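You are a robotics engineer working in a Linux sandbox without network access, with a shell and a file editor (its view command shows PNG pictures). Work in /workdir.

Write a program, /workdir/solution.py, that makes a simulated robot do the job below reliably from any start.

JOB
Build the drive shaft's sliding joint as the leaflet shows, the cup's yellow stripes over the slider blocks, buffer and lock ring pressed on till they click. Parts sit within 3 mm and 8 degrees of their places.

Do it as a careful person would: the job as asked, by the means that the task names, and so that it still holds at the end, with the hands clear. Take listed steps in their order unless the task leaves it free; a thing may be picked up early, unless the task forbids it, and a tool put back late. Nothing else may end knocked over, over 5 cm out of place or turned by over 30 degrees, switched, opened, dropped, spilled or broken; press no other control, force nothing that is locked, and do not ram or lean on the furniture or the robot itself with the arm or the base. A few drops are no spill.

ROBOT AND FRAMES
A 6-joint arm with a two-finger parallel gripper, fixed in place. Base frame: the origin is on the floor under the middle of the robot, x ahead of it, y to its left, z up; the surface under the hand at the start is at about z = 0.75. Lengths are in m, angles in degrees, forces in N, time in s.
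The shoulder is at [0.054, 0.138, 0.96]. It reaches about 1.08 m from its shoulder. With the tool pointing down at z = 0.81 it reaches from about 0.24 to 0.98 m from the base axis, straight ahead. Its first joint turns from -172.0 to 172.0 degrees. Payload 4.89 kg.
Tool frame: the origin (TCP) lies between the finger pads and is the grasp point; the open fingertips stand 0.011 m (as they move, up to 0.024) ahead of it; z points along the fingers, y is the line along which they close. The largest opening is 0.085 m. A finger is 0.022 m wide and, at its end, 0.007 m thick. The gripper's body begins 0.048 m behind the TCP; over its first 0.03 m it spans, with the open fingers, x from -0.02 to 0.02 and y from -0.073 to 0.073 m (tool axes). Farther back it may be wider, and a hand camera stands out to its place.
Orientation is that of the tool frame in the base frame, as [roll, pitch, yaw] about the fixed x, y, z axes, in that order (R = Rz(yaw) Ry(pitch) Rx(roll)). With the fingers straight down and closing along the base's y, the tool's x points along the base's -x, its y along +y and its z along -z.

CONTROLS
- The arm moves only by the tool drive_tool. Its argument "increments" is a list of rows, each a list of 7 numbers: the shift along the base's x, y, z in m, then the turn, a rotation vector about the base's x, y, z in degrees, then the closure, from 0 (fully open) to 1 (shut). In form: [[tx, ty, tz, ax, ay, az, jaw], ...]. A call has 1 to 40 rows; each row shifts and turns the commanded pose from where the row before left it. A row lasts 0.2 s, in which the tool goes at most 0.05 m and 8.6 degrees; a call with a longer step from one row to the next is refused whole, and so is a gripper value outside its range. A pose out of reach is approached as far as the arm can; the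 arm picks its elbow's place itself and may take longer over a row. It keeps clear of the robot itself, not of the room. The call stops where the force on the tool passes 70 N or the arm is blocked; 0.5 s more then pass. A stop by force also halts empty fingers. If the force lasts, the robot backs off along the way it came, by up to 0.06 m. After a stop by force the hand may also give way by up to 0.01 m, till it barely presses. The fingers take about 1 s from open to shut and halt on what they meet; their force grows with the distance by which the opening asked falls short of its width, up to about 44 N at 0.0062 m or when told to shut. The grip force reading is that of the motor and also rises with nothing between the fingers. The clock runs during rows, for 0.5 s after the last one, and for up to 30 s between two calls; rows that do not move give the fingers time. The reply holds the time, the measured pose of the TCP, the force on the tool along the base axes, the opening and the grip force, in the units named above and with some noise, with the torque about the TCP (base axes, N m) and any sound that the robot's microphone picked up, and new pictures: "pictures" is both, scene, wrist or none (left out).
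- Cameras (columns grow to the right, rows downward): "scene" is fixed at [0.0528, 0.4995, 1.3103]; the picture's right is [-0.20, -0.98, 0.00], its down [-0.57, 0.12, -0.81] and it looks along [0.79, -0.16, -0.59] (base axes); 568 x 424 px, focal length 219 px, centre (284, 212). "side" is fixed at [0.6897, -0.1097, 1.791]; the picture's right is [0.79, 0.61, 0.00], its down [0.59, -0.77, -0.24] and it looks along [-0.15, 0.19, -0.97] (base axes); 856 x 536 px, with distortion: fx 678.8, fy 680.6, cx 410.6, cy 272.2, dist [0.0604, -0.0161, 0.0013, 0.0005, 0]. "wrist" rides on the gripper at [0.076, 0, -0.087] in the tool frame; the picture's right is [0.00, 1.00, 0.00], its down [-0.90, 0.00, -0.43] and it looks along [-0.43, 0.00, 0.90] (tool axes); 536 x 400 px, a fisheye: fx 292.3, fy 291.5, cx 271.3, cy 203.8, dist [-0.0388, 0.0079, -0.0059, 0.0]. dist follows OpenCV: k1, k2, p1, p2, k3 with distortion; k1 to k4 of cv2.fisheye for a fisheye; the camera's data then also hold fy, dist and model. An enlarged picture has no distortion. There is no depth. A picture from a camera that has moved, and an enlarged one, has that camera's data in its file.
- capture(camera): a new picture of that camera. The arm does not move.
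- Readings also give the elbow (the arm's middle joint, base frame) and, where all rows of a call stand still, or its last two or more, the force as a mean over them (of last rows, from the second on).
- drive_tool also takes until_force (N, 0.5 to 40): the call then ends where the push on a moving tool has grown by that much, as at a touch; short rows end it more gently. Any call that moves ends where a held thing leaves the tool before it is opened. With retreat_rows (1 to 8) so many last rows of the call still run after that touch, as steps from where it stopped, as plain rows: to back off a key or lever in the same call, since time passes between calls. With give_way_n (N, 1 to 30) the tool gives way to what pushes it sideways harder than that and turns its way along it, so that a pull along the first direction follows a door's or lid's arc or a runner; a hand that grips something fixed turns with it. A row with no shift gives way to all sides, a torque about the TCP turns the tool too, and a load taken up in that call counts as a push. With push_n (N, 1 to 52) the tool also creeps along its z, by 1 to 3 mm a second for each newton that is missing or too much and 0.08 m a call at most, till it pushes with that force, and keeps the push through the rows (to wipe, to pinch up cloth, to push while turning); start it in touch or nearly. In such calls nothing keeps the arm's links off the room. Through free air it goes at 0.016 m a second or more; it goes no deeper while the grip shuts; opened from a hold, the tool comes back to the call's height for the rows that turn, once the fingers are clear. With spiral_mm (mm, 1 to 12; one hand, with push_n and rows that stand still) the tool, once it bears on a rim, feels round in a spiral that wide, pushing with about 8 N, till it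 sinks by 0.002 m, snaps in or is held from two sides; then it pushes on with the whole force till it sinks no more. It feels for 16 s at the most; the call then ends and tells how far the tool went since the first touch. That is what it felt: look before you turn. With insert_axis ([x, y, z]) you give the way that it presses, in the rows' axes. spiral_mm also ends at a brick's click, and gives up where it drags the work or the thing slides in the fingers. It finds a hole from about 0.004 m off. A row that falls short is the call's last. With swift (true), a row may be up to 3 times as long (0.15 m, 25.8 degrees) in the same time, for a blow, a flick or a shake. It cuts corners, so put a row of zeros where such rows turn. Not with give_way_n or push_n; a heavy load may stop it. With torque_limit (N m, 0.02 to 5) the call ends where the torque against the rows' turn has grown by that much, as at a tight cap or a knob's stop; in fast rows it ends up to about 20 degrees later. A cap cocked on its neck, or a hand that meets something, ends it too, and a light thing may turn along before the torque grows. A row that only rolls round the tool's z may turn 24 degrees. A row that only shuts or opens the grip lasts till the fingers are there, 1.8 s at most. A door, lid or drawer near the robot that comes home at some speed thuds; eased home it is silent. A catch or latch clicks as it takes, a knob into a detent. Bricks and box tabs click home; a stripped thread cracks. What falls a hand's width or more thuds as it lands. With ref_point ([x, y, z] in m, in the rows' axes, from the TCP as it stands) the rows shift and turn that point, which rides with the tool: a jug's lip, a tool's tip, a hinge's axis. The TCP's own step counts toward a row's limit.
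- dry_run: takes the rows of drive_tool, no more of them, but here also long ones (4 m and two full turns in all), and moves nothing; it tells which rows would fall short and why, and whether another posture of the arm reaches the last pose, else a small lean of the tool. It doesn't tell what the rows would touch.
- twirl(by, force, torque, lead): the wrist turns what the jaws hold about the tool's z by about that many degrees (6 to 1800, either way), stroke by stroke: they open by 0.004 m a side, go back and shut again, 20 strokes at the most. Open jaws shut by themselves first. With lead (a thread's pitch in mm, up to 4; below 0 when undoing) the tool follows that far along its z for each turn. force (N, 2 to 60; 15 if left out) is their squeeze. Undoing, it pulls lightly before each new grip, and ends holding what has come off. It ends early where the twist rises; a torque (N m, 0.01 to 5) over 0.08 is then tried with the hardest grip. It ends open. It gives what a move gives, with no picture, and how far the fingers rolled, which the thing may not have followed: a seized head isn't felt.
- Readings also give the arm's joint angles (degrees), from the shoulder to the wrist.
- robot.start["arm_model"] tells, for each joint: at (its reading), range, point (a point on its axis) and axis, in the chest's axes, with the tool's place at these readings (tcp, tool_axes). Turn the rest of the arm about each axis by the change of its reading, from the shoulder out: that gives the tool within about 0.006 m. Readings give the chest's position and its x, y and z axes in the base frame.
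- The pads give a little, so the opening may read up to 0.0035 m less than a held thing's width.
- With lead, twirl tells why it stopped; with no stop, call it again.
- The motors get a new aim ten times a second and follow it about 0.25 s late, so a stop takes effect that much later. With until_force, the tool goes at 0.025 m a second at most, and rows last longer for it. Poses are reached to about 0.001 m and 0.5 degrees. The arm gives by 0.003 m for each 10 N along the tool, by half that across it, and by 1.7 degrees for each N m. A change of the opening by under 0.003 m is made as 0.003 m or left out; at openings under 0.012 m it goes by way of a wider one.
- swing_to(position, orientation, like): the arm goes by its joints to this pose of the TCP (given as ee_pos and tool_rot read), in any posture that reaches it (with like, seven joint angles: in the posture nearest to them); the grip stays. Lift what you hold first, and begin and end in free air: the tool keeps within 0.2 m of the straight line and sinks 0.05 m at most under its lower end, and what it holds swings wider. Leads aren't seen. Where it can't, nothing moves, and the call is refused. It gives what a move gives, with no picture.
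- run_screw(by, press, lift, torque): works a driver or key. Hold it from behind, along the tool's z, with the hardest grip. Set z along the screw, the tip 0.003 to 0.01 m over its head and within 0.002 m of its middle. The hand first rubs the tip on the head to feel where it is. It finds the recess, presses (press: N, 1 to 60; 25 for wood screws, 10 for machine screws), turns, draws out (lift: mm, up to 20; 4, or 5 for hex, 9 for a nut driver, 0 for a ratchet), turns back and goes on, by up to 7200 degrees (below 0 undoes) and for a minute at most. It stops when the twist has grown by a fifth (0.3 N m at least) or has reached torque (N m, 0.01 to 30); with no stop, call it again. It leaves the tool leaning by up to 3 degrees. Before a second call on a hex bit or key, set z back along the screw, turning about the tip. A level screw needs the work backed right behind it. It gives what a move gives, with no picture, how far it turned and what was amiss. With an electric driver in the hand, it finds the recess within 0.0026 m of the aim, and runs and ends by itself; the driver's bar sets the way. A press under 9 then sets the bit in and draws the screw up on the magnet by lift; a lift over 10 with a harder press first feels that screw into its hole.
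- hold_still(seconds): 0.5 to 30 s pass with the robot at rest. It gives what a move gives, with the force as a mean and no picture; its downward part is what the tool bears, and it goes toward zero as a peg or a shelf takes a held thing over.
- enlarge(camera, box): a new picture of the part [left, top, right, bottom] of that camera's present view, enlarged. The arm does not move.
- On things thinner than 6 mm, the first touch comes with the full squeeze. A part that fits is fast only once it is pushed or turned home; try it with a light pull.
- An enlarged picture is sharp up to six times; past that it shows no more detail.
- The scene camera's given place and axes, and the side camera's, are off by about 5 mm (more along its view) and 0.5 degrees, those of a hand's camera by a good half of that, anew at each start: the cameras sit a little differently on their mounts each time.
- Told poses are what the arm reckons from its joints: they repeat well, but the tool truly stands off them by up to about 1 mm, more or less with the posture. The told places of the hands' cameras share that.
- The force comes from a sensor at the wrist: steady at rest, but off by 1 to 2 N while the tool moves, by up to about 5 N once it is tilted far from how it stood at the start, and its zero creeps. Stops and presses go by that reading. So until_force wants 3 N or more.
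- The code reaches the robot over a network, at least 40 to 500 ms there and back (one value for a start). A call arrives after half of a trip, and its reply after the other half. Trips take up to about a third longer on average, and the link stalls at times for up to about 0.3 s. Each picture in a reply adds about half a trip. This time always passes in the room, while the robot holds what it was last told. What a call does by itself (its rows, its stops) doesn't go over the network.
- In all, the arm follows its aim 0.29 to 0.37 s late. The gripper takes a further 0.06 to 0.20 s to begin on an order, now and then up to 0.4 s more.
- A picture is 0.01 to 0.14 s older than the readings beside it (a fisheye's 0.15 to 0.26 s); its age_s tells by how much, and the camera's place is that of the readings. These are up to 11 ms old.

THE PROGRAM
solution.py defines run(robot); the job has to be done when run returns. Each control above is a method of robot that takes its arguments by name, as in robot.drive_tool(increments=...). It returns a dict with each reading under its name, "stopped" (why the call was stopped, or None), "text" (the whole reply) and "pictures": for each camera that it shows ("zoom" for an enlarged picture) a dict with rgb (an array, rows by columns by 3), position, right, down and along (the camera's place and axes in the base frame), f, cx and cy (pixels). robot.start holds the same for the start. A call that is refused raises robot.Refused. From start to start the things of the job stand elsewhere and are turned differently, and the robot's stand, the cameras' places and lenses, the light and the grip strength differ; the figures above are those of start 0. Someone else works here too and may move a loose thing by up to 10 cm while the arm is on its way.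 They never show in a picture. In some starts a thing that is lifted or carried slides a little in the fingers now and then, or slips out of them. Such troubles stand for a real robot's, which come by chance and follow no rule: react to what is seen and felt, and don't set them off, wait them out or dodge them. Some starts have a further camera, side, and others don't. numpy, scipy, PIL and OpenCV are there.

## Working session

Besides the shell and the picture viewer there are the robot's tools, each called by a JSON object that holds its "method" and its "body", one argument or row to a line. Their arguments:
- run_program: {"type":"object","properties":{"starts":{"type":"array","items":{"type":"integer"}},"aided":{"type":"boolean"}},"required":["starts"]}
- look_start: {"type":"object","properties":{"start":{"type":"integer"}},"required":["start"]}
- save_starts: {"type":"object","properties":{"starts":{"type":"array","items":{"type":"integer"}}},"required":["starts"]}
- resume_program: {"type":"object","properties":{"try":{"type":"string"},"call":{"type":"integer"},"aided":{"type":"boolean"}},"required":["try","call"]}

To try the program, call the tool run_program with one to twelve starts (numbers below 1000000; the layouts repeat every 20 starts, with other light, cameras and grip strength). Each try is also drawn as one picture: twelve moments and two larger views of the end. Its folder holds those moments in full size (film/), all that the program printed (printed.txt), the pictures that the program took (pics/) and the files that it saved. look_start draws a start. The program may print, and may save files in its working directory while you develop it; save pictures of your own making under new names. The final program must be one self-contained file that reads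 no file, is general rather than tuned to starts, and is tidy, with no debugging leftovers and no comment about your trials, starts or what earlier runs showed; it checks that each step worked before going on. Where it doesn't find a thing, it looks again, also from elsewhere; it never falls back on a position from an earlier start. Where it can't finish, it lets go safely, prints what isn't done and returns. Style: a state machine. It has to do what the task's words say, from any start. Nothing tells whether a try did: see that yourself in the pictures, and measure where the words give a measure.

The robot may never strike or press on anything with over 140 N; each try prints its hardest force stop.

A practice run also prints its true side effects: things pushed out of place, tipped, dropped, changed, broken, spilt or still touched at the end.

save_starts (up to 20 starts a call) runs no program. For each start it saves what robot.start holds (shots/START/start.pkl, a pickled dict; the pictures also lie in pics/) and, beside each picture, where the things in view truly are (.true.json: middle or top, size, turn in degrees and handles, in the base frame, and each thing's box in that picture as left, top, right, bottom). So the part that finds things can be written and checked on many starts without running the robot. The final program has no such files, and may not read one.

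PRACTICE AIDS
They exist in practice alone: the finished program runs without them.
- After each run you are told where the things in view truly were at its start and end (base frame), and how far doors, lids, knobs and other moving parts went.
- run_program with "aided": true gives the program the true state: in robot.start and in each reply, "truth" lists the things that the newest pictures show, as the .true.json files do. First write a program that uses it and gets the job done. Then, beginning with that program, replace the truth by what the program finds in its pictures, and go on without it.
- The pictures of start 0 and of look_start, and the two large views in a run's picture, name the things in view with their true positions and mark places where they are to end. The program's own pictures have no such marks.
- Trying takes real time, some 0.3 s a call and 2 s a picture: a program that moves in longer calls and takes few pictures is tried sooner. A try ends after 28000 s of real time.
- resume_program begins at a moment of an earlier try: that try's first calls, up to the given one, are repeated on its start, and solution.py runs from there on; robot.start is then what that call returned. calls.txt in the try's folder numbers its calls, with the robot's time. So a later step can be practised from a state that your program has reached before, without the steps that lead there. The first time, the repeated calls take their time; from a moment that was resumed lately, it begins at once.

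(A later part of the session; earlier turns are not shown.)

View /tmp/m.png

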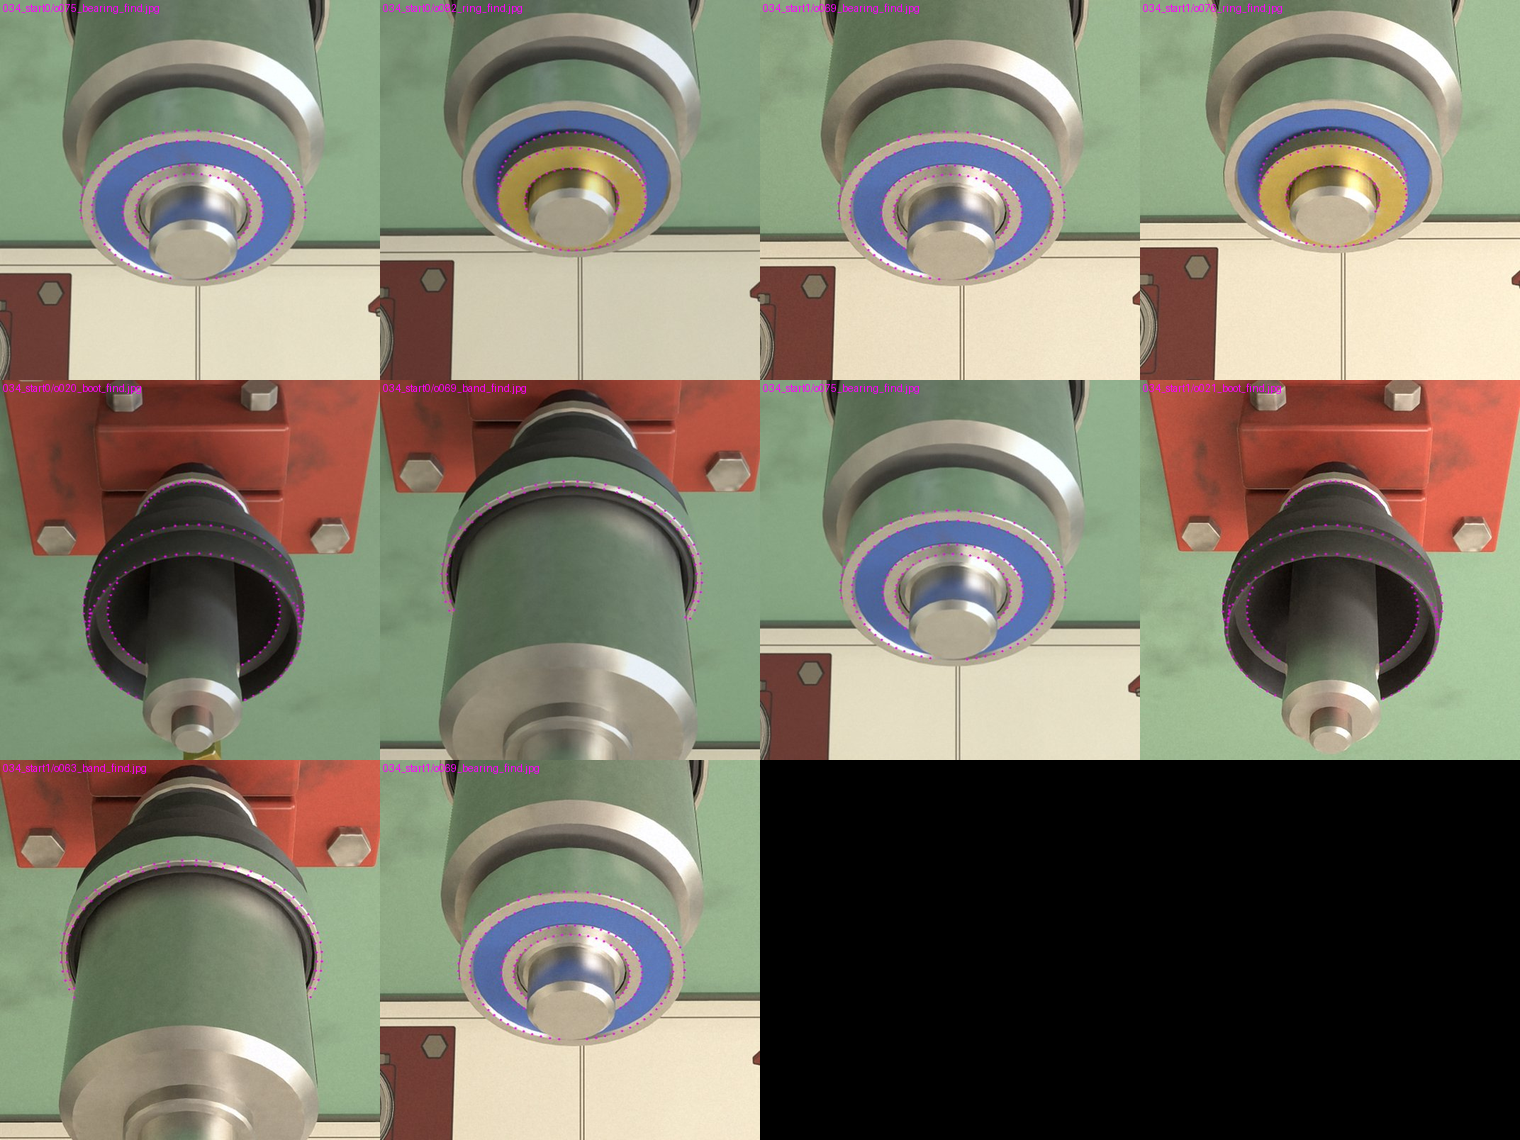

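```bash
cd /workdir && wc -l src/*.py && cat src/e_job.py
```

```text
  289 src/a_core.py
  372 src/b_vision.py
  108 src/c_find.py
  293 src/d_parts.py
  763 src/e_job.py
 1825 total


# ---------------------------------------------------------------- the job

PLATE_MARK = Mark("red", 10, 90, length=124)
TABLE_GUESS = 0.75
STIFFNESS = 2.4 / MM
PIN_HALF = 20 * MM
BLOCK_LIP = np.array([0, 5.2, 4]) * MM
OVER_BLOCKS = 130.3 * MM
NUDGES = np.array([(0, 0), (0, 0), (0, 1), (0, -1), (1, 0), (-1, 0), (0, 2), (0, -2)]) * 1.2 * MM
TRIES = 8

# How far a guess may be off in a fit: three shifts and three turns.
ON_BENCH = (3 * MM, 3 * MM, 0.4 * MM, 0.002, 0.002, 0.12)
FALLEN = (3 * MM, 3 * MM, 1.5 * MM, 0.08, 0.08, 0.12)
HELD_FAST = (1.5 * MM, 0.7 * MM, 0.05 * MM, 0.002, 0.002, 0.002)
HELD_LOOSELY = (2 * MM, 0.7 * MM, 3 * MM, 0.002, 0.08, 0.002)
ON_SHAFT = (0.5 * MM, 0.5 * MM, 2 * MM, 0.01, 0.01, 0.001)
ON_PIN = (0.5 * MM, 2 * MM, 0.3 * MM, 0.01, 0.08, 0.03)


class Seat:
    """Where a round part's foot goes, in millimetres above the bench.

    entry: where it is still clear of everything; caught: from where on it is guided; home: its
    place. press: the opening with which the fingertips push it home, if it has to be pushed.
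    """

    def __init__(self, entry, caught, home, push=8, press=None, clicks=False):
        self.entry, self.caught, self.home = np.array([entry, caught, home]) * MM
        self.push, self.press, self.clicks = push, press and press * MM, clicks


class Job:
    """The state machine: each state is a method that returns the next one."""

    def __init__(self, robot):
        self.arm = Arm(robot)
        self.eye = Eye(self.arm)
        block_mark = Mark("brass", 10, 14)
        boot = Part("boot", BOOT, Mark("black", 30, 50, gap=10), 59, 34, squeeze=9, soft=True,
                    falls=(67, 180), waist=39)
        pin = Lying("cross pin", PIN, Mark("steel", 12, 7, length=38), 10, 0.6, stand=10, falls=(72,), ahead=26)
        left = Lying("left slider block", BLOCK, block_mark, 17, 2, falls=(0,), ahead=5)
        right = Lying("right slider block", BLOCK, block_mark, 17, 2, falls=(0,), ahead=5)
        buffer = Part("buffer", BUFFER, Mark("orange", 9, 19), 20, 2, soft=True, falls=(90, 180), waist=5.5)
        cup = Cup("cup", CUP, Mark("steel", 56, 46, gap=8), 52, 30, pitches=(0, 18), falls=(90,), waist=34)
        band = Part("band", BAND, Mark("thin", 6, 63, hole=56), 61, 1.5, squeeze=4, pitches=(-35,))
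        bearing = Part("bearing", BEARING, Mark("blue", 12, 38, hole=26), 42, 2)
        ring = Part("lock ring", RING, Mark("brass", 12, 32, gap=12), 28, 0.6, stand=12, falls=(12, 28))
        self.parts = [boot, pin, left, right, buffer, cup, band, bearing, ring]
        self.pin, self.cup, self.sides = pin, cup, {left: 1, right: -1}
        self.seats = {boot: Seat(140, 59, 55.5, push=5),
                      buffer: Seat(140, 136, 132.8, press=2, clicks=True),
                      cup: Seat(145, 99.5, 97),
                      band: Seat(177, 99, 96, push=4),
                      bearing: Seat(177, 164.5, 154.7, push=12, press=22),
                      ring: Seat(177, 173, 167.2, push=10, press=18.5, clicks=True)}
        self.todo = list(self.parts)
        self.fixture = self.bench = self.axis = None
        self.overviews = []
        self.pin_offset = self.block_line = None
        self.grasp = self.held = None
        self.held_share = 0.0
        self.unloaded = np.zeros(3)
        self.grasps_tried = []
        self.setbacks = self.misses = 0
        self.problem = None

    @property
    def part(self):
        return self.todo[0]

    @property
    def assembly_top(self):
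        return max(pose.out(shape.corners)[:, 2].max() for shape, pose in self.assembly()) - self.bench.table

    def run(self, state):
        while state:
            try:
                state = state()
            except (Setback, self.arm.robot.Refused) as trouble:
                self.setbacks += 1
                self.problem = trouble
                state = self.recover if self.setbacks <= TRIES else self.give_up
            except Impasse as trouble:
                self.problem = trouble
                state = self.give_up

    # ---- states: getting to know the bench

    def find_fixture(self):
        """Spots the red plate in the fixed camera's picture, else from the hand, and looks closer."""
        arm = self.arm
        scene = Overview(View(arm.robot.capture(camera="scene")["pictures"]["scene"]))
        hints = [place for _, place, _ in scene.spot(PLATE_MARK, TABLE_GUESS, [0.5, 0], 0.7, 3)]
        hints += [arm.pivot * [1, 1, 0] + 0.58 * level(angle * DEG) + EZ * TABLE_GUESS for angle in (0, -40, 40)]
        arm.grip(FULL_OPENING)
        for hint in hints:
            arm.move(arm.within_reach(viewpoint(hint, arm.outward(hint), 0, 0.42, 12 * DEG)))
            for _, place, angle in Overview(self.eye.whole()).spot(PLATE_MARK, TABLE_GUESS, hint, 0.3, 2):
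                yaw = arm.outward(place) + wrap(angle + math.pi / 2 - arm.outward(place), math.pi)
                guesses = [Pose([*place[:2], TABLE_GUESS], turn(EZ * (yaw + k * DEG))) for k in (0, -6, 6)]
                pose, share = fit_pose([self.eye.zoom(place, 0.24)], PLATE, guesses,
                                       (0.01, 0.01, 0.005, 0.001, 0.001, 0.1), search=15 * MM)
                if share > 0.55:
                    self.fixture = Pose(pose.p, turn(EZ * heading(pose.R[:, 0])))
                    return self.calibrate
        raise Setback("the fixture was not found")

    def calibrate(self):
        """Fits the fixture's place and the camera's mount to views from all round and one touch."""
        arm, eye, rough = self.arm, self.eye, self.fixture
        views = []
        for yaw, pitch, distance, above in [(0, 0, 0.2, 20), (0, 25, 0.2, 0), (-90, 25, 0.2, 0), (-90, 0, 0.16, 0),
                                            (0, 0, 0.16, 0), (90, 0, 0.16, 0), (90, 25, 0.2, 0)]:
            arm.move(viewpoint(rough.out(SHAFT.middle), self.yaw(yaw), pitch * DEG, distance, above * DEG))
            views += [(eye.zoom(rough.out(EZ * 0.03), 0.2), PLATE), (eye.zoom(rough.out(SHAFT.middle), 0.06), SHAFT)]
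        values = np.array([*rough.p, self.yaw(), *eye.mount])
        spread = np.array([0.01, 0.01, 1e-5, 0.05, 0.004, 0.004, 0.004, 0.006, 0.006, 0.006])

        def refine(shapes, reaches):
            def scene(x):
                trial = values + x * spread
                pose = Pose(trial[:3], turn(EZ * trial[3]))
                for view, _ in views:
                    view.remount(trial[4:])
                return [(view, shape, pose, [(SHAFT, pose)]) for view, shape in views if shape in shapes]
            x, shares = adjust(scene, len(spread), reaches)
            values[:] += x * spread
            return np.mean(shares)

        refine([PLATE], (22, 14, 8, 5, 3))
        arm.move(Pose([*values[:2], values[2] + SPIGOT_TOP + 40 * MM], hand_axes(self.yaw())))
        arm.grip(2 * MM)
        values[2] = self.touch_down(35 * MM) - tip_reach(arm.opening) - SPIGOT_TOP
        arm.shift(EZ * 30 * MM)
        arm.grip(FULL_OPENING)
        refine([PLATE], (14, 8, 5, 3))
        if refine([PLATE, SHAFT], (7, 5, 3, 2, 2)) < 0.5:
            raise Setback("the fixture could not be measured")
        eye.mount = values[4:]
        self.fixture = Pose(values[:3], turn(EZ * values[3]))
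        self.axis = self.fixture.p
        self.bench = Bench(self.fixture, self.parts)
        self.setbacks = 0
        return self.take_stock

    def take_stock(self):
        """Surveys the bench and finds the parts, so that the hand can keep clear of them."""
        self.survey()
        for part in self.todo:
            self.search(part, self.overviews)
        return self.locate

    # ---- states: taking a part

    def locate(self):
        """Makes sure that the next part's place is known: looks near where it last was, then all over."""
        part = self.part
        if part.pose is None and part.last_place is not None:
            self.search(part, [self.overlook(part.last_place - 0.1 * self.fixture.R[:, 0])])
        for shift in (0.0, 0.12):
            if part.pose is None:
                self.survey(shift)
                self.search(part, self.overviews)
                part.fallen |= part.pose is None
        if part.pose is None:
            raise Impasse(f"the {part.name} was not found")
        if part in self.sides and self.pin_offset is None:
            return self.ready_pin
        return self.line_up if part is self.cup and self.block_line is None else self.approach

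    def approach(self):
        """Hovers over the part and looks at it, till the grasp that it calls for stays the same."""
        arm, part = self.arm, self.part
        if len(self.grasps_tried) > TRIES:
            raise Impasse(f"no good grip was had on the {part.name}")
        self.grasp = self.best_grasp()
        for _ in range(3):
            self.hover()
            if not self.examine(part, part.middle, 10 * MM):
                part.pose = None
                raise Setback(f"the {part.name} is not where it was")
            self.grasp = self.best_grasp()
            if np.linalg.norm(turn_vector(self.grasp.R @ arm.pose.R.T)) < 15 * DEG:
                return self.pick
        self.hover()
        return self.pick

    def pick(self):
        """Goes down to the part, watching that it stays, and grips it."""
        arm, part, grasp = self.arm, self.part, self.grasp
        clear = part.shape.span / 2 + 5 * MM
        arm.place(grasp.shifted(EZ * max(clear, 40 * MM)))
        self.grasps_tried.append(grasp)
        for height in grasp.p[2] + np.array([clear, 0]):
            if arm.pose.p[2] > height + 2 * MM:
                arm.feel(EZ * (height - arm.pose.p[2]), 5, step=4 * MM)
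            if arm.pose.p[2] > height + (3 if part.steady else 7) * MM:
                part.pose = None
                raise Setback(f"something is in the way at the {part.name}")
            self.confirm_unmoved()
        arm.grip(grasp.width - part.squeeze)
        if not arm.gripping or arm.opening > grasp.width + 2 * MM:
            part.pose, part.fallen = None, True
            raise Setback(f"the fingers missed the {part.name}")
        ready = part.steady and not grasp.detour
        self.held = part.in_fingers(arm.pose) if ready else part.centred(arm.pose, part.pose.R)
        part.pose = None
        if not ready:
            return self.set_down
        self.measure_held(fresh=True)
        if part in self.seats:
            return self.seat_cup if part is self.cup else self.seat_part
        return self.insert_pin if part is self.pin else self.hang_block

    def set_down(self):
        """Stands the held part on a bare piece of the bench, from where it is taken afresh."""
        arm, part, bench = self.arm, self.part, self.bench
        width, pitch = self.grasp.width, self.grasp.release_pitch
        points, middle = self.body(width + FINGER_ROOM), self.held.out(part.shape.middle)
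        poses = []
        for spot in bench.free_spots(arm.pose.p, part.shape.span / 2 + 30 * MM)[:60:2]:
            for yaw in np.arange(0, 360, 30) * DEG:
                axes = hand_axes(yaw, pitch)
                height = bench.table + 12 * MM - (points @ axes[2]).min()
                poses.append(Grasp([*(spot - axes @ middle)[:2], height], axes, width, pitch))
        if not poses:
            raise Impasse(f"there is no room to set the {part.name} down")
        self.travel(self.roomiest(poses, lambda pose: 5 * np.linalg.norm(pose.p - arm.pose.p)))
        self.advance(-EZ, 24 * MM, 6)
        self.let_go(50 * MM)
        part.fallen = True
        return self.locate

    # ---- states: fitting a part

    def seat_part(self):
        """Lowers a round part over the shaft; where it meets a rim, tries a little to the side."""
        arm, part, seat = self.arm, self.part, self.seats[self.part]
        self.travel(self.upright_over(seat.entry + 12 * MM))
        for _ in range(5):
            self.measure_held()
            nudge, clicks = [*NUDGES[self.misses % len(NUDGES)], 0], arm.clicks
            arm.place(self.upright_over(seat.entry + 4 * MM).shifted(nudge), self.held.p)
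            if self.lower(self.held.p, seat.home - 2 * MM, seat.push) < seat.caught:
                clicked = arm.clicks > clicks
                self.let_go(max(part.shape.top, self.assembly_top - seat.home) + 10 * MM)
                return self.press_home if seat.press and not clicked else self.check
            self.misses += 1
            arm.move(self.upright_over(seat.entry + 12 * MM), step=10 * MM)
        raise Setback(f"the {part.name} would not go on")

    def press_home(self):
        """Pushes the part down with the fingertips till it clicks or is at its stop."""
        arm, part, seat = self.arm, self.part, self.seats[self.part]
        start = max(self.assembly_top, seat.caught + part.shape.top) + 4 * MM
        yaw = arm.outward(self.axis) + wrap(self.setbacks * 60 * DEG, math.pi)
        above = Pose(self.axis + EZ * (start + tip_reach(seat.press)), hand_axes(yaw))
        self.travel(above.shifted(EZ * 10 * MM))
        arm.grip(seat.press)
        arm.place(above)
        clicks, tips = arm.clicks, EZ * tip_reach(seat.press)
        floor = seat.home + part.shape.top - 2.5 * MM
        height = self.lower(tips, floor, 30) - part.shape.top
        if arm.clicks == clicks and (seat.clicks or height > seat.home + 0.7 * MM):
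            height = self.lower(tips, floor, 58, self.unloaded) - part.shape.top
        at_stop = height < seat.home + 0.7 * MM and (arm.force - self.unloaded)[2] > 20
        self.unload()
        arm.shift(EZ * 25 * MM)
        if seat.clicks and arm.clicks == clicks and not at_stop:
            raise Setback(f"the {part.name} did not click")
        return self.check

    def insert_pin(self):
        """Pushes the pin in from the left, till a little more of it stands out there."""
        arm = self.arm

        def tool(offset, aside=0.0, up=0.0):
            place = self.fixture.out([aside, offset, HOLE_HEIGHT + up])
            return Pose(place, lying(self.yaw(-90))) @ self.held.inverse()

        clear, goal = SHAFT_RADIUS + PIN_HALF + 3 * MM, 2 * MM
        self.travel(tool(clear + 45 * MM))
        for _ in range(5):
            arm.move(tool(clear + 3 * MM), step=10 * MM)
            self.measure_held()
            arm.place(tool(clear, *NUDGES[self.misses % len(NUDGES)]), self.held.out(EZ * PIN_HALF))
            self.advance(-self.fixture.R[:, 1], clear - goal, 9)
            if self.fixture.into(self.carried().p)[1] < goal + 1.5 * MM:
                self.let_go(35 * MM)
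                return self.check
            self.misses += 1
        arm.move(tool(clear + 3 * MM), step=10 * MM)
        raise Setback("the cross pin would not go in")

    def ready_pin(self):
        """Has the pin stand well out of the shaft on the next block's side, and notes how far."""
< truncated lines 308-492 >
...   ruled_out, looks = [other.middle for other in self.todo if other.pose is not None], 0
        for _, place in sorted(hints, key=lambda hint: -hint[0]):
            if (looks == 6 or any(np.linalg.norm((place - other)[:2]) < 14 * MM for other in ruled_out)
                    or np.linalg.norm((place - self.axis)[:2]) < 35 * MM or bench.at(bench.from_edge, place) < 0.09):
                continue
            looks += 1
            ruled_out.append(place)
            self.travel(arm.within_reach(viewpoint(place, arm.outward(place), 0, 0.33, 4 * DEG)))
            if self.examine(part, place, (26 if part.fallen else 16) * MM):
                return

    def fingers(self, view):
        return [(Fingers(self.arm.opening), view.tool)]

    def examine(self, part, place, search):
        """Fits the ways in which a part may rest to an enlarged picture. Tells whether it is there."""
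        bench, shape = self.bench, part.shape
        view = self.eye.zoom(place, shape.span + 2 * search + 10 * MM)
        floors, tilts, clear = {0.0, part.stand}, [part.attitude], True
        if part.fallen:
            clear = bench.bare_around(part, place, shape.span / 2 + 5 * MM)
            floors, tilts = [0.0] if clear else np.arange(0, 13, 4) * MM, [part.attitude, *part.falls]
        fits = []
        for floor, tilt in itertools.product(floors, tilts):
            plain = tilt == part.attitude
            pose, share = fit_pose([view], shape, part.resting(place, bench.table + floor, tilt),
                                   ON_BENCH if plain else FALLEN, search=search, screens=self.fingers(view))
            merit = share + 0.08 * (plain and floor == (0 if part.fallen else part.stand))
            as_before = part.pose is not None and np.linalg.norm(pose.out(shape.middle) - part.middle) < 2.5 * MM
            fits.append((merit + 0.15 * as_before, merit, pose, plain))
        _, merit, pose, plain = max(fits, key=lambda fit: fit[0])
        if merit < 0.5:
            return False
        part.seen(view, pose)
        part.steady, part.last_place = plain and clear, part.middle
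        bench.account_for(part)
        return True

    def confirm_unmoved(self):
        part = self.part
        if part.steady:
            view = self.eye.zoom(part.middle, part.shape.span + 18 * MM)
            pose, share = fit_pose([view], part.shape, [part.pose], ON_BENCH, search=4 * MM, screens=self.fingers(view))
            if share < 0.35 or np.linalg.norm(pose.p - part.pose.p) > 2.5 * MM:
                part.pose = None
                raise Setback(f"the {part.name} has moved")

    # ---- looking at the hand and the assembly

    def carried(self):
        return self.arm.pose @ self.held

    def measure_held(self, fresh=False):
        """Measures how the part sits in the fingers.

        fresh: its height and tilt are known; this look is the one that later ones are compared with.
        A big part that has slid since is measured anew; a small one has to be taken afresh.
        """
        part, shape = self.part, self.part.gripped_shape(self.arm.opening)
        view = self.eye.zoom(self.carried().out(shape.middle), shape.span + 20 * MM)
        guess, axes, screens = view.tool @ self.held, view.tool.R, self.fingers(view)
        pose, share = fit_pose([view], shape, [guess], HELD_FAST, axes, 3 * MM, screens)
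        slid = not fresh and abs(np.dot(pose.p - guess.p, axes[:, 0])) > 0.6 * MM
        if slid or not fresh and share < self.held_share - 0.15:
            pads = view.tool.out(EZ * 15 * MM)
            guesses = [guess.turned(axes[:, 1] * k * DEG, pads) for k in (0, -6, 6, -12, 12, -20, 20)]
            loose, loose_share = fit_pose([view], shape, guesses, HELD_LOOSELY, axes, 12 * MM, screens)
            slid |= loose_share > share + 0.15
            if slid and loose_share > share + 0.03:
                pose, share = loose, loose_share
        if share < 0.35 or slid and (shape.middle[2] < 20 * MM or angle_between(pose.R[:, 2], guess.R[:, 2]) > 6 * DEG):
            raise Setback(f"the {part.name} does not sit well in the fingers")
        if part is self.cup:
            stripe = part.stripe(view, pose)
            if stripe is None:
                raise Setback("no stripe shows on the cup")
            pose = pose @ Pose(R=turn(EZ * stripe))
        if fresh or slid:
            self.held, self.held_share = view.tool.inverse() @ pose, share
            self.held.p[1] -= self.held.out(shape.middle)[1]

    def home_of(self, part):
        """The pose that a part is to have."""
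        if part in self.seats:
            return Pose(self.axis + EZ * self.seats[part].home, self.fixture.R)
        offset = self.sides.get(part, 0) * (SHAFT_RADIUS + 4.3 * MM)
        return self.fixture @ Pose([0, offset, HOLE_HEIGHT - 0.4 * MM], lying(math.pi / 2))

    def is_home(self, pose):
        home, slack = self.home_of(self.part), (5 if self.part is self.pin else 2.2) * MM
        return np.linalg.norm(pose.p - home.p) < slack and angle_between(pose.R[:, 2], home.R[:, 2]) < 6 * DEG

    def assembly(self, without=None):
        """The shaft and the parts that are on it, as things that hide others."""
        fitted = [part for part in self.parts if part not in self.todo and part is not without]
        return [(SHAFT, self.fixture), *((part.shape, self.home_of(part)) for part in fitted)]

    def find_on_shaft(self, part, guesses):
        """Looks at the assembly. Gives the pose in which the part shows there, or None."""
        middles = np.array([guess.out(part.shape.middle) for guess in guesses])
        target = self.fixture.out(EZ * max(0.12, middles[:, 2].mean() - self.bench.table))
        self.open_to(FULL_OPENING)
        self.travel(viewpoint(target, self.yaw(), 20 * DEG, 0.2))
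        span = max(part.shape.span + 25 * MM, 70 * MM) + np.linalg.norm(middles[-1] - middles[0])
        view = self.eye.zoom(middles.mean(0), span)
        pose, share = fit_pose([view], part.shape, guesses, ON_SHAFT if part in self.seats else ON_PIN,
                               self.fixture.R, 5 * MM, self.assembly(part) + self.fingers(view))
        return pose if share > 0.4 else None

    def measure_blocks(self):
        """For each side, the block's place in the fixture's frame and its roll about the pin."""
        middle, axes = self.fixture.out(EZ * HOLE_HEIGHT), self.fixture.R
        self.open_to(FULL_OPENING)
        self.travel(viewpoint(middle, self.yaw(), -25 * DEG, 0.18))
        from_above, places, rolls = self.eye.zoom(middle, 60 * MM), {}, {}
        for block, side in self.sides.items():
            home = self.home_of(block)
            self.travel(viewpoint(home.p, self.yaw(-90 * side), 25 * DEG, 0.19))
            guesses = [home.turned(axes[:, 1] * roll * DEG) for roll in range(-45, 45, 9)]
            pose, share = fit_pose([self.eye.zoom(home.p, 50 * MM), from_above], BLOCK, guesses, ON_PIN, axes,
                                   3 * MM, self.assembly(block))
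            if share < 0.35:
                raise Setback(f"the {block.name} does not show on the pin")
            places[side] = self.fixture.into(pose.p)
            rolls[side] = wrap(math.atan2(np.dot(pose.R[:, 1], axes[:, 0]), pose.R[2, 1]), math.pi / 2)
        return places, rolls

    # ---- moving

    def open_to(self, opening):
        """Has the empty fingers take this opening during the next move."""
        self.arm.jaw = max(0.0, 1 - opening / FULL_OPENING)

    def body(self, opening):
        """Points on the hand and on what it holds, in the tool frame."""
        points = hand_points(opening)
        return points if self.held is None else np.concatenate([points, self.held.out(self.part.shape.corners)])

    def roomiest(self, grasps, penalty):
        """The grasp that is within reach and keeps hand and wrist farthest from things."""
        arm, bench = self.arm, self.bench
        heights = bench.heights(without=self.part)
        near, far = bench.widen(heights, 3 * MM), bench.widen(heights, 12 * MM)

        def cost(grasp):
            points = np.concatenate([grasp.out(self.body(grasp.width + FINGER_ROOM)), arm.wrist_points(grasp)])
            return (300 * bench.clash(near, points) + 10 * bench.clash(far, points) + penalty(grasp)
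                    + 2 * abs(hand_pitch(grasp.R)) + 0.3 * abs(wrap(hand_yaw(grasp.R) - arm.outward(grasp.p))))

        grasps = [grasp for grasp in grasps
                  if min(arm.reach_margin(grasp.shifted(EZ * up)) for up in (0, 40 * MM)) > 0]
        if not grasps:
            raise Impasse(f"the {self.part.name} is out of reach")
        return min(grasps, key=cost)

    def best_grasp(self):
        """The roomiest grasp; one that has been tried already, or a detour, is less welcome."""
        def penalty(grasp):
            alike = [np.linalg.norm(grasp.p - tried.p) < 8 * MM
                     and np.linalg.norm(turn_vector(grasp.R @ tried.R.T)) < 25 * DEG for tried in self.grasps_tried]
            return 1.5 * sum(alike) + 3.5 * grasp.detour

        return self.roomiest(self.part.grasps() + self.part.detours(), penalty)

    def hover(self):
        self.open_to(self.grasp.width + FINGER_ROOM)
        self.travel(self.arm.within_reach(self.grasp.shifted(EZ * 60 * MM)))

    def travel(self, goal):
        """Goes up, across and down to the goal. A held part stays as low as the things on the way allow."""
        arm, bench, empty = self.arm, self.bench, self.held is None
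        floor, step = (100 * MM, 36 * MM) if empty else (22 * MM, 15 * MM)
        heights = np.maximum(bench.widen(bench.heights(), 15 * MM), floor)
        points = self.body(max(arm.opening, arm.asked))
        way, levels = [arm.aim, *arm.line(arm.aim, goal, step)], []
        for pose in way:
            depth = bench.depths(heights, np.concatenate([pose.out(points), arm.wrist_points(pose)])).max()
            levels.append(max(min(pose.p[2] + depth, bench.table + 0.34), pose.p[2] if empty else 0))
        levels = maximum_filter1d(levels, 5)
        levels = np.minimum(np.maximum.accumulate(levels), np.maximum.accumulate(levels[::-1])[::-1])
        way = [arm.within_reach(Pose([*pose.p[:2], z], pose.R)) for pose, z in zip(way, levels)]
        arm.follow([way[0], *way, way[-1], goal], 1.25 * step)

    def upright_over(self, height):
        """The tool pose that holds the round part upright on the axis with its foot this high."""
        axes = hand_axes(self.yaw(), self.grasp.release_pitch)
        axes = align(axes @ self.held.R[:, 2], EZ) @ axes
        if self.part is self.cup:
            axes = turn(EZ * wrap(self.block_line - heading(axes @ self.held.R[:, 0]), math.pi)) @ axes
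        return Pose(self.axis + EZ * height - axes @ self.held.p, axes)

    def pinch_pin(self, opening, offset):
        """Closes the fingers along the pin to this opening, about a point this far left of the shaft."""
        place = self.fixture.out([0, offset, HOLE_HEIGHT - 8 * MM + tip_reach(opening)])
        around = Pose(place, hand_axes(self.yaw()))
        self.open_to(FULL_OPENING)
        self.travel(around.shifted(EZ * 35 * MM))
        self.arm.place(around)
        self.arm.grip(opening)
        self.arm.grip(opening + 12 * MM)
        self.arm.shift(EZ * 35 * MM)

    def square_block(self, side, roll):
        """Grips a block that has rolled about the pin by its flats, and turns it level."""
        arm, middle = self.arm, self.fixture.out([0, side * 23.5 * MM, HOLE_HEIGHT])
        square = Pose(middle + EZ * (tip_reach(2 * BLOCK.half) - 4 * MM), hand_axes(self.yaw(-90 * side)))
        lean = self.fixture.R[:, 1] * np.clip(roll, -30 * DEG, 30 * DEG)
        leaning = square.turned(lean, middle)
        self.open_to(30 * MM)
        self.travel(leaning.shifted(-leaning.R[:, 2] * 30 * MM))
        arm.place(leaning)
        arm.grip(13 * MM)
        arm.drive([square.turned(lean * k / 8, middle) for k in range(7, -1, -1)], settle=3)
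        arm.grip(26 * MM)
        arm.shift(EZ * 35 * MM)

    def touch_down(self, depth):
        """Feels down to a light touch. Gives the height of the TCP there."""
        if not self.arm.feel(-EZ * depth, 3, step=1 * MM):
            raise Setback("nothing was felt where the shaft should be")
        self.arm.rest()
        return self.arm.pose.p[2]

    def advance(self, way, distance, limit, unloaded=None):
        """Goes along a way, yielding sideways, till that far, a click or a push of limit newtons."""
        arm = self.arm
        self.unloaded = arm.rest() if unloaded is None else unloaded
        start, clicks = arm.pose.p, arm.clicks
        for _ in range(40):
            if self.held is not None and not arm.gripping:
                raise Setback(f"the {self.part.name} slipped out of the fingers")
            left = distance - np.dot(arm.pose.p - start, way)
            load = arm.force - self.unloaded
            push = -np.dot(load, way)
            if left < 0.6 * MM or push > limit or arm.clicks > clicks:
                break
            if push < 1.5 and left > 3 * MM:
                arm.feel(way * left, min(limit, 5), step=2 * MM)
                arm.shift(way * MM * bool(arm.reply["stopped"]))
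            else:
                aside = load + push * way
                step = np.clip(min((limit - push) / STIFFNESS + 0.5 * MM, left + push / STIFFNESS), MM, 3 * MM)
                arm.shift(way * step + 0.6 * aside / STIFFNESS * (np.linalg.norm(aside) > 2), step=2 * MM)

    def lower(self, point, floor, limit, unloaded=None):
        """Lowers a point of the tool frame towards floor. Gives the height that it got to."""
        self.advance(-EZ, self.arm.pose.out(point)[2] - self.bench.table - floor, limit, unloaded)
        return self.arm.pose.out(point)[2] - self.bench.table

    def bear(self, way, force, most):
        """Steps along a way, so many millimetres at most, till it pushes with this force. Tells whether it does."""
        for step in range(most + 1):
            if np.dot(self.unloaded - self.arm.force, way) > force:
                return True
            if step < most:
                self.arm.shift(way * MM)
        return False

    def unload(self):
        """Takes back the push with which the tool bears on something."""
        load = self.arm.force - self.unloaded
        if np.linalg.norm(load) > 2.5:
            self.arm.shift(0.8 * load / STIFFNESS, step=4 * MM)

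    def let_go(self, rise):
        """Eases off, unless that would lift the heavy cup again, opens the fingers and rises."""
        if self.part is not self.cup:
            self.unload()
        self.arm.grip(self.grasp.width + 8 * MM)
        self.part.last_place, self.held = self.carried().out(self.part.shape.middle), None
        self.back_off(EZ * rise)

    def back_off(self, by):
        self.arm.shift(self.arm.within_reach(self.arm.aim.shifted(by)).p - self.arm.aim.p, step=15 * MM)


def run(robot):
    job = Job(robot)
    job.run(job.find_fixture)
```

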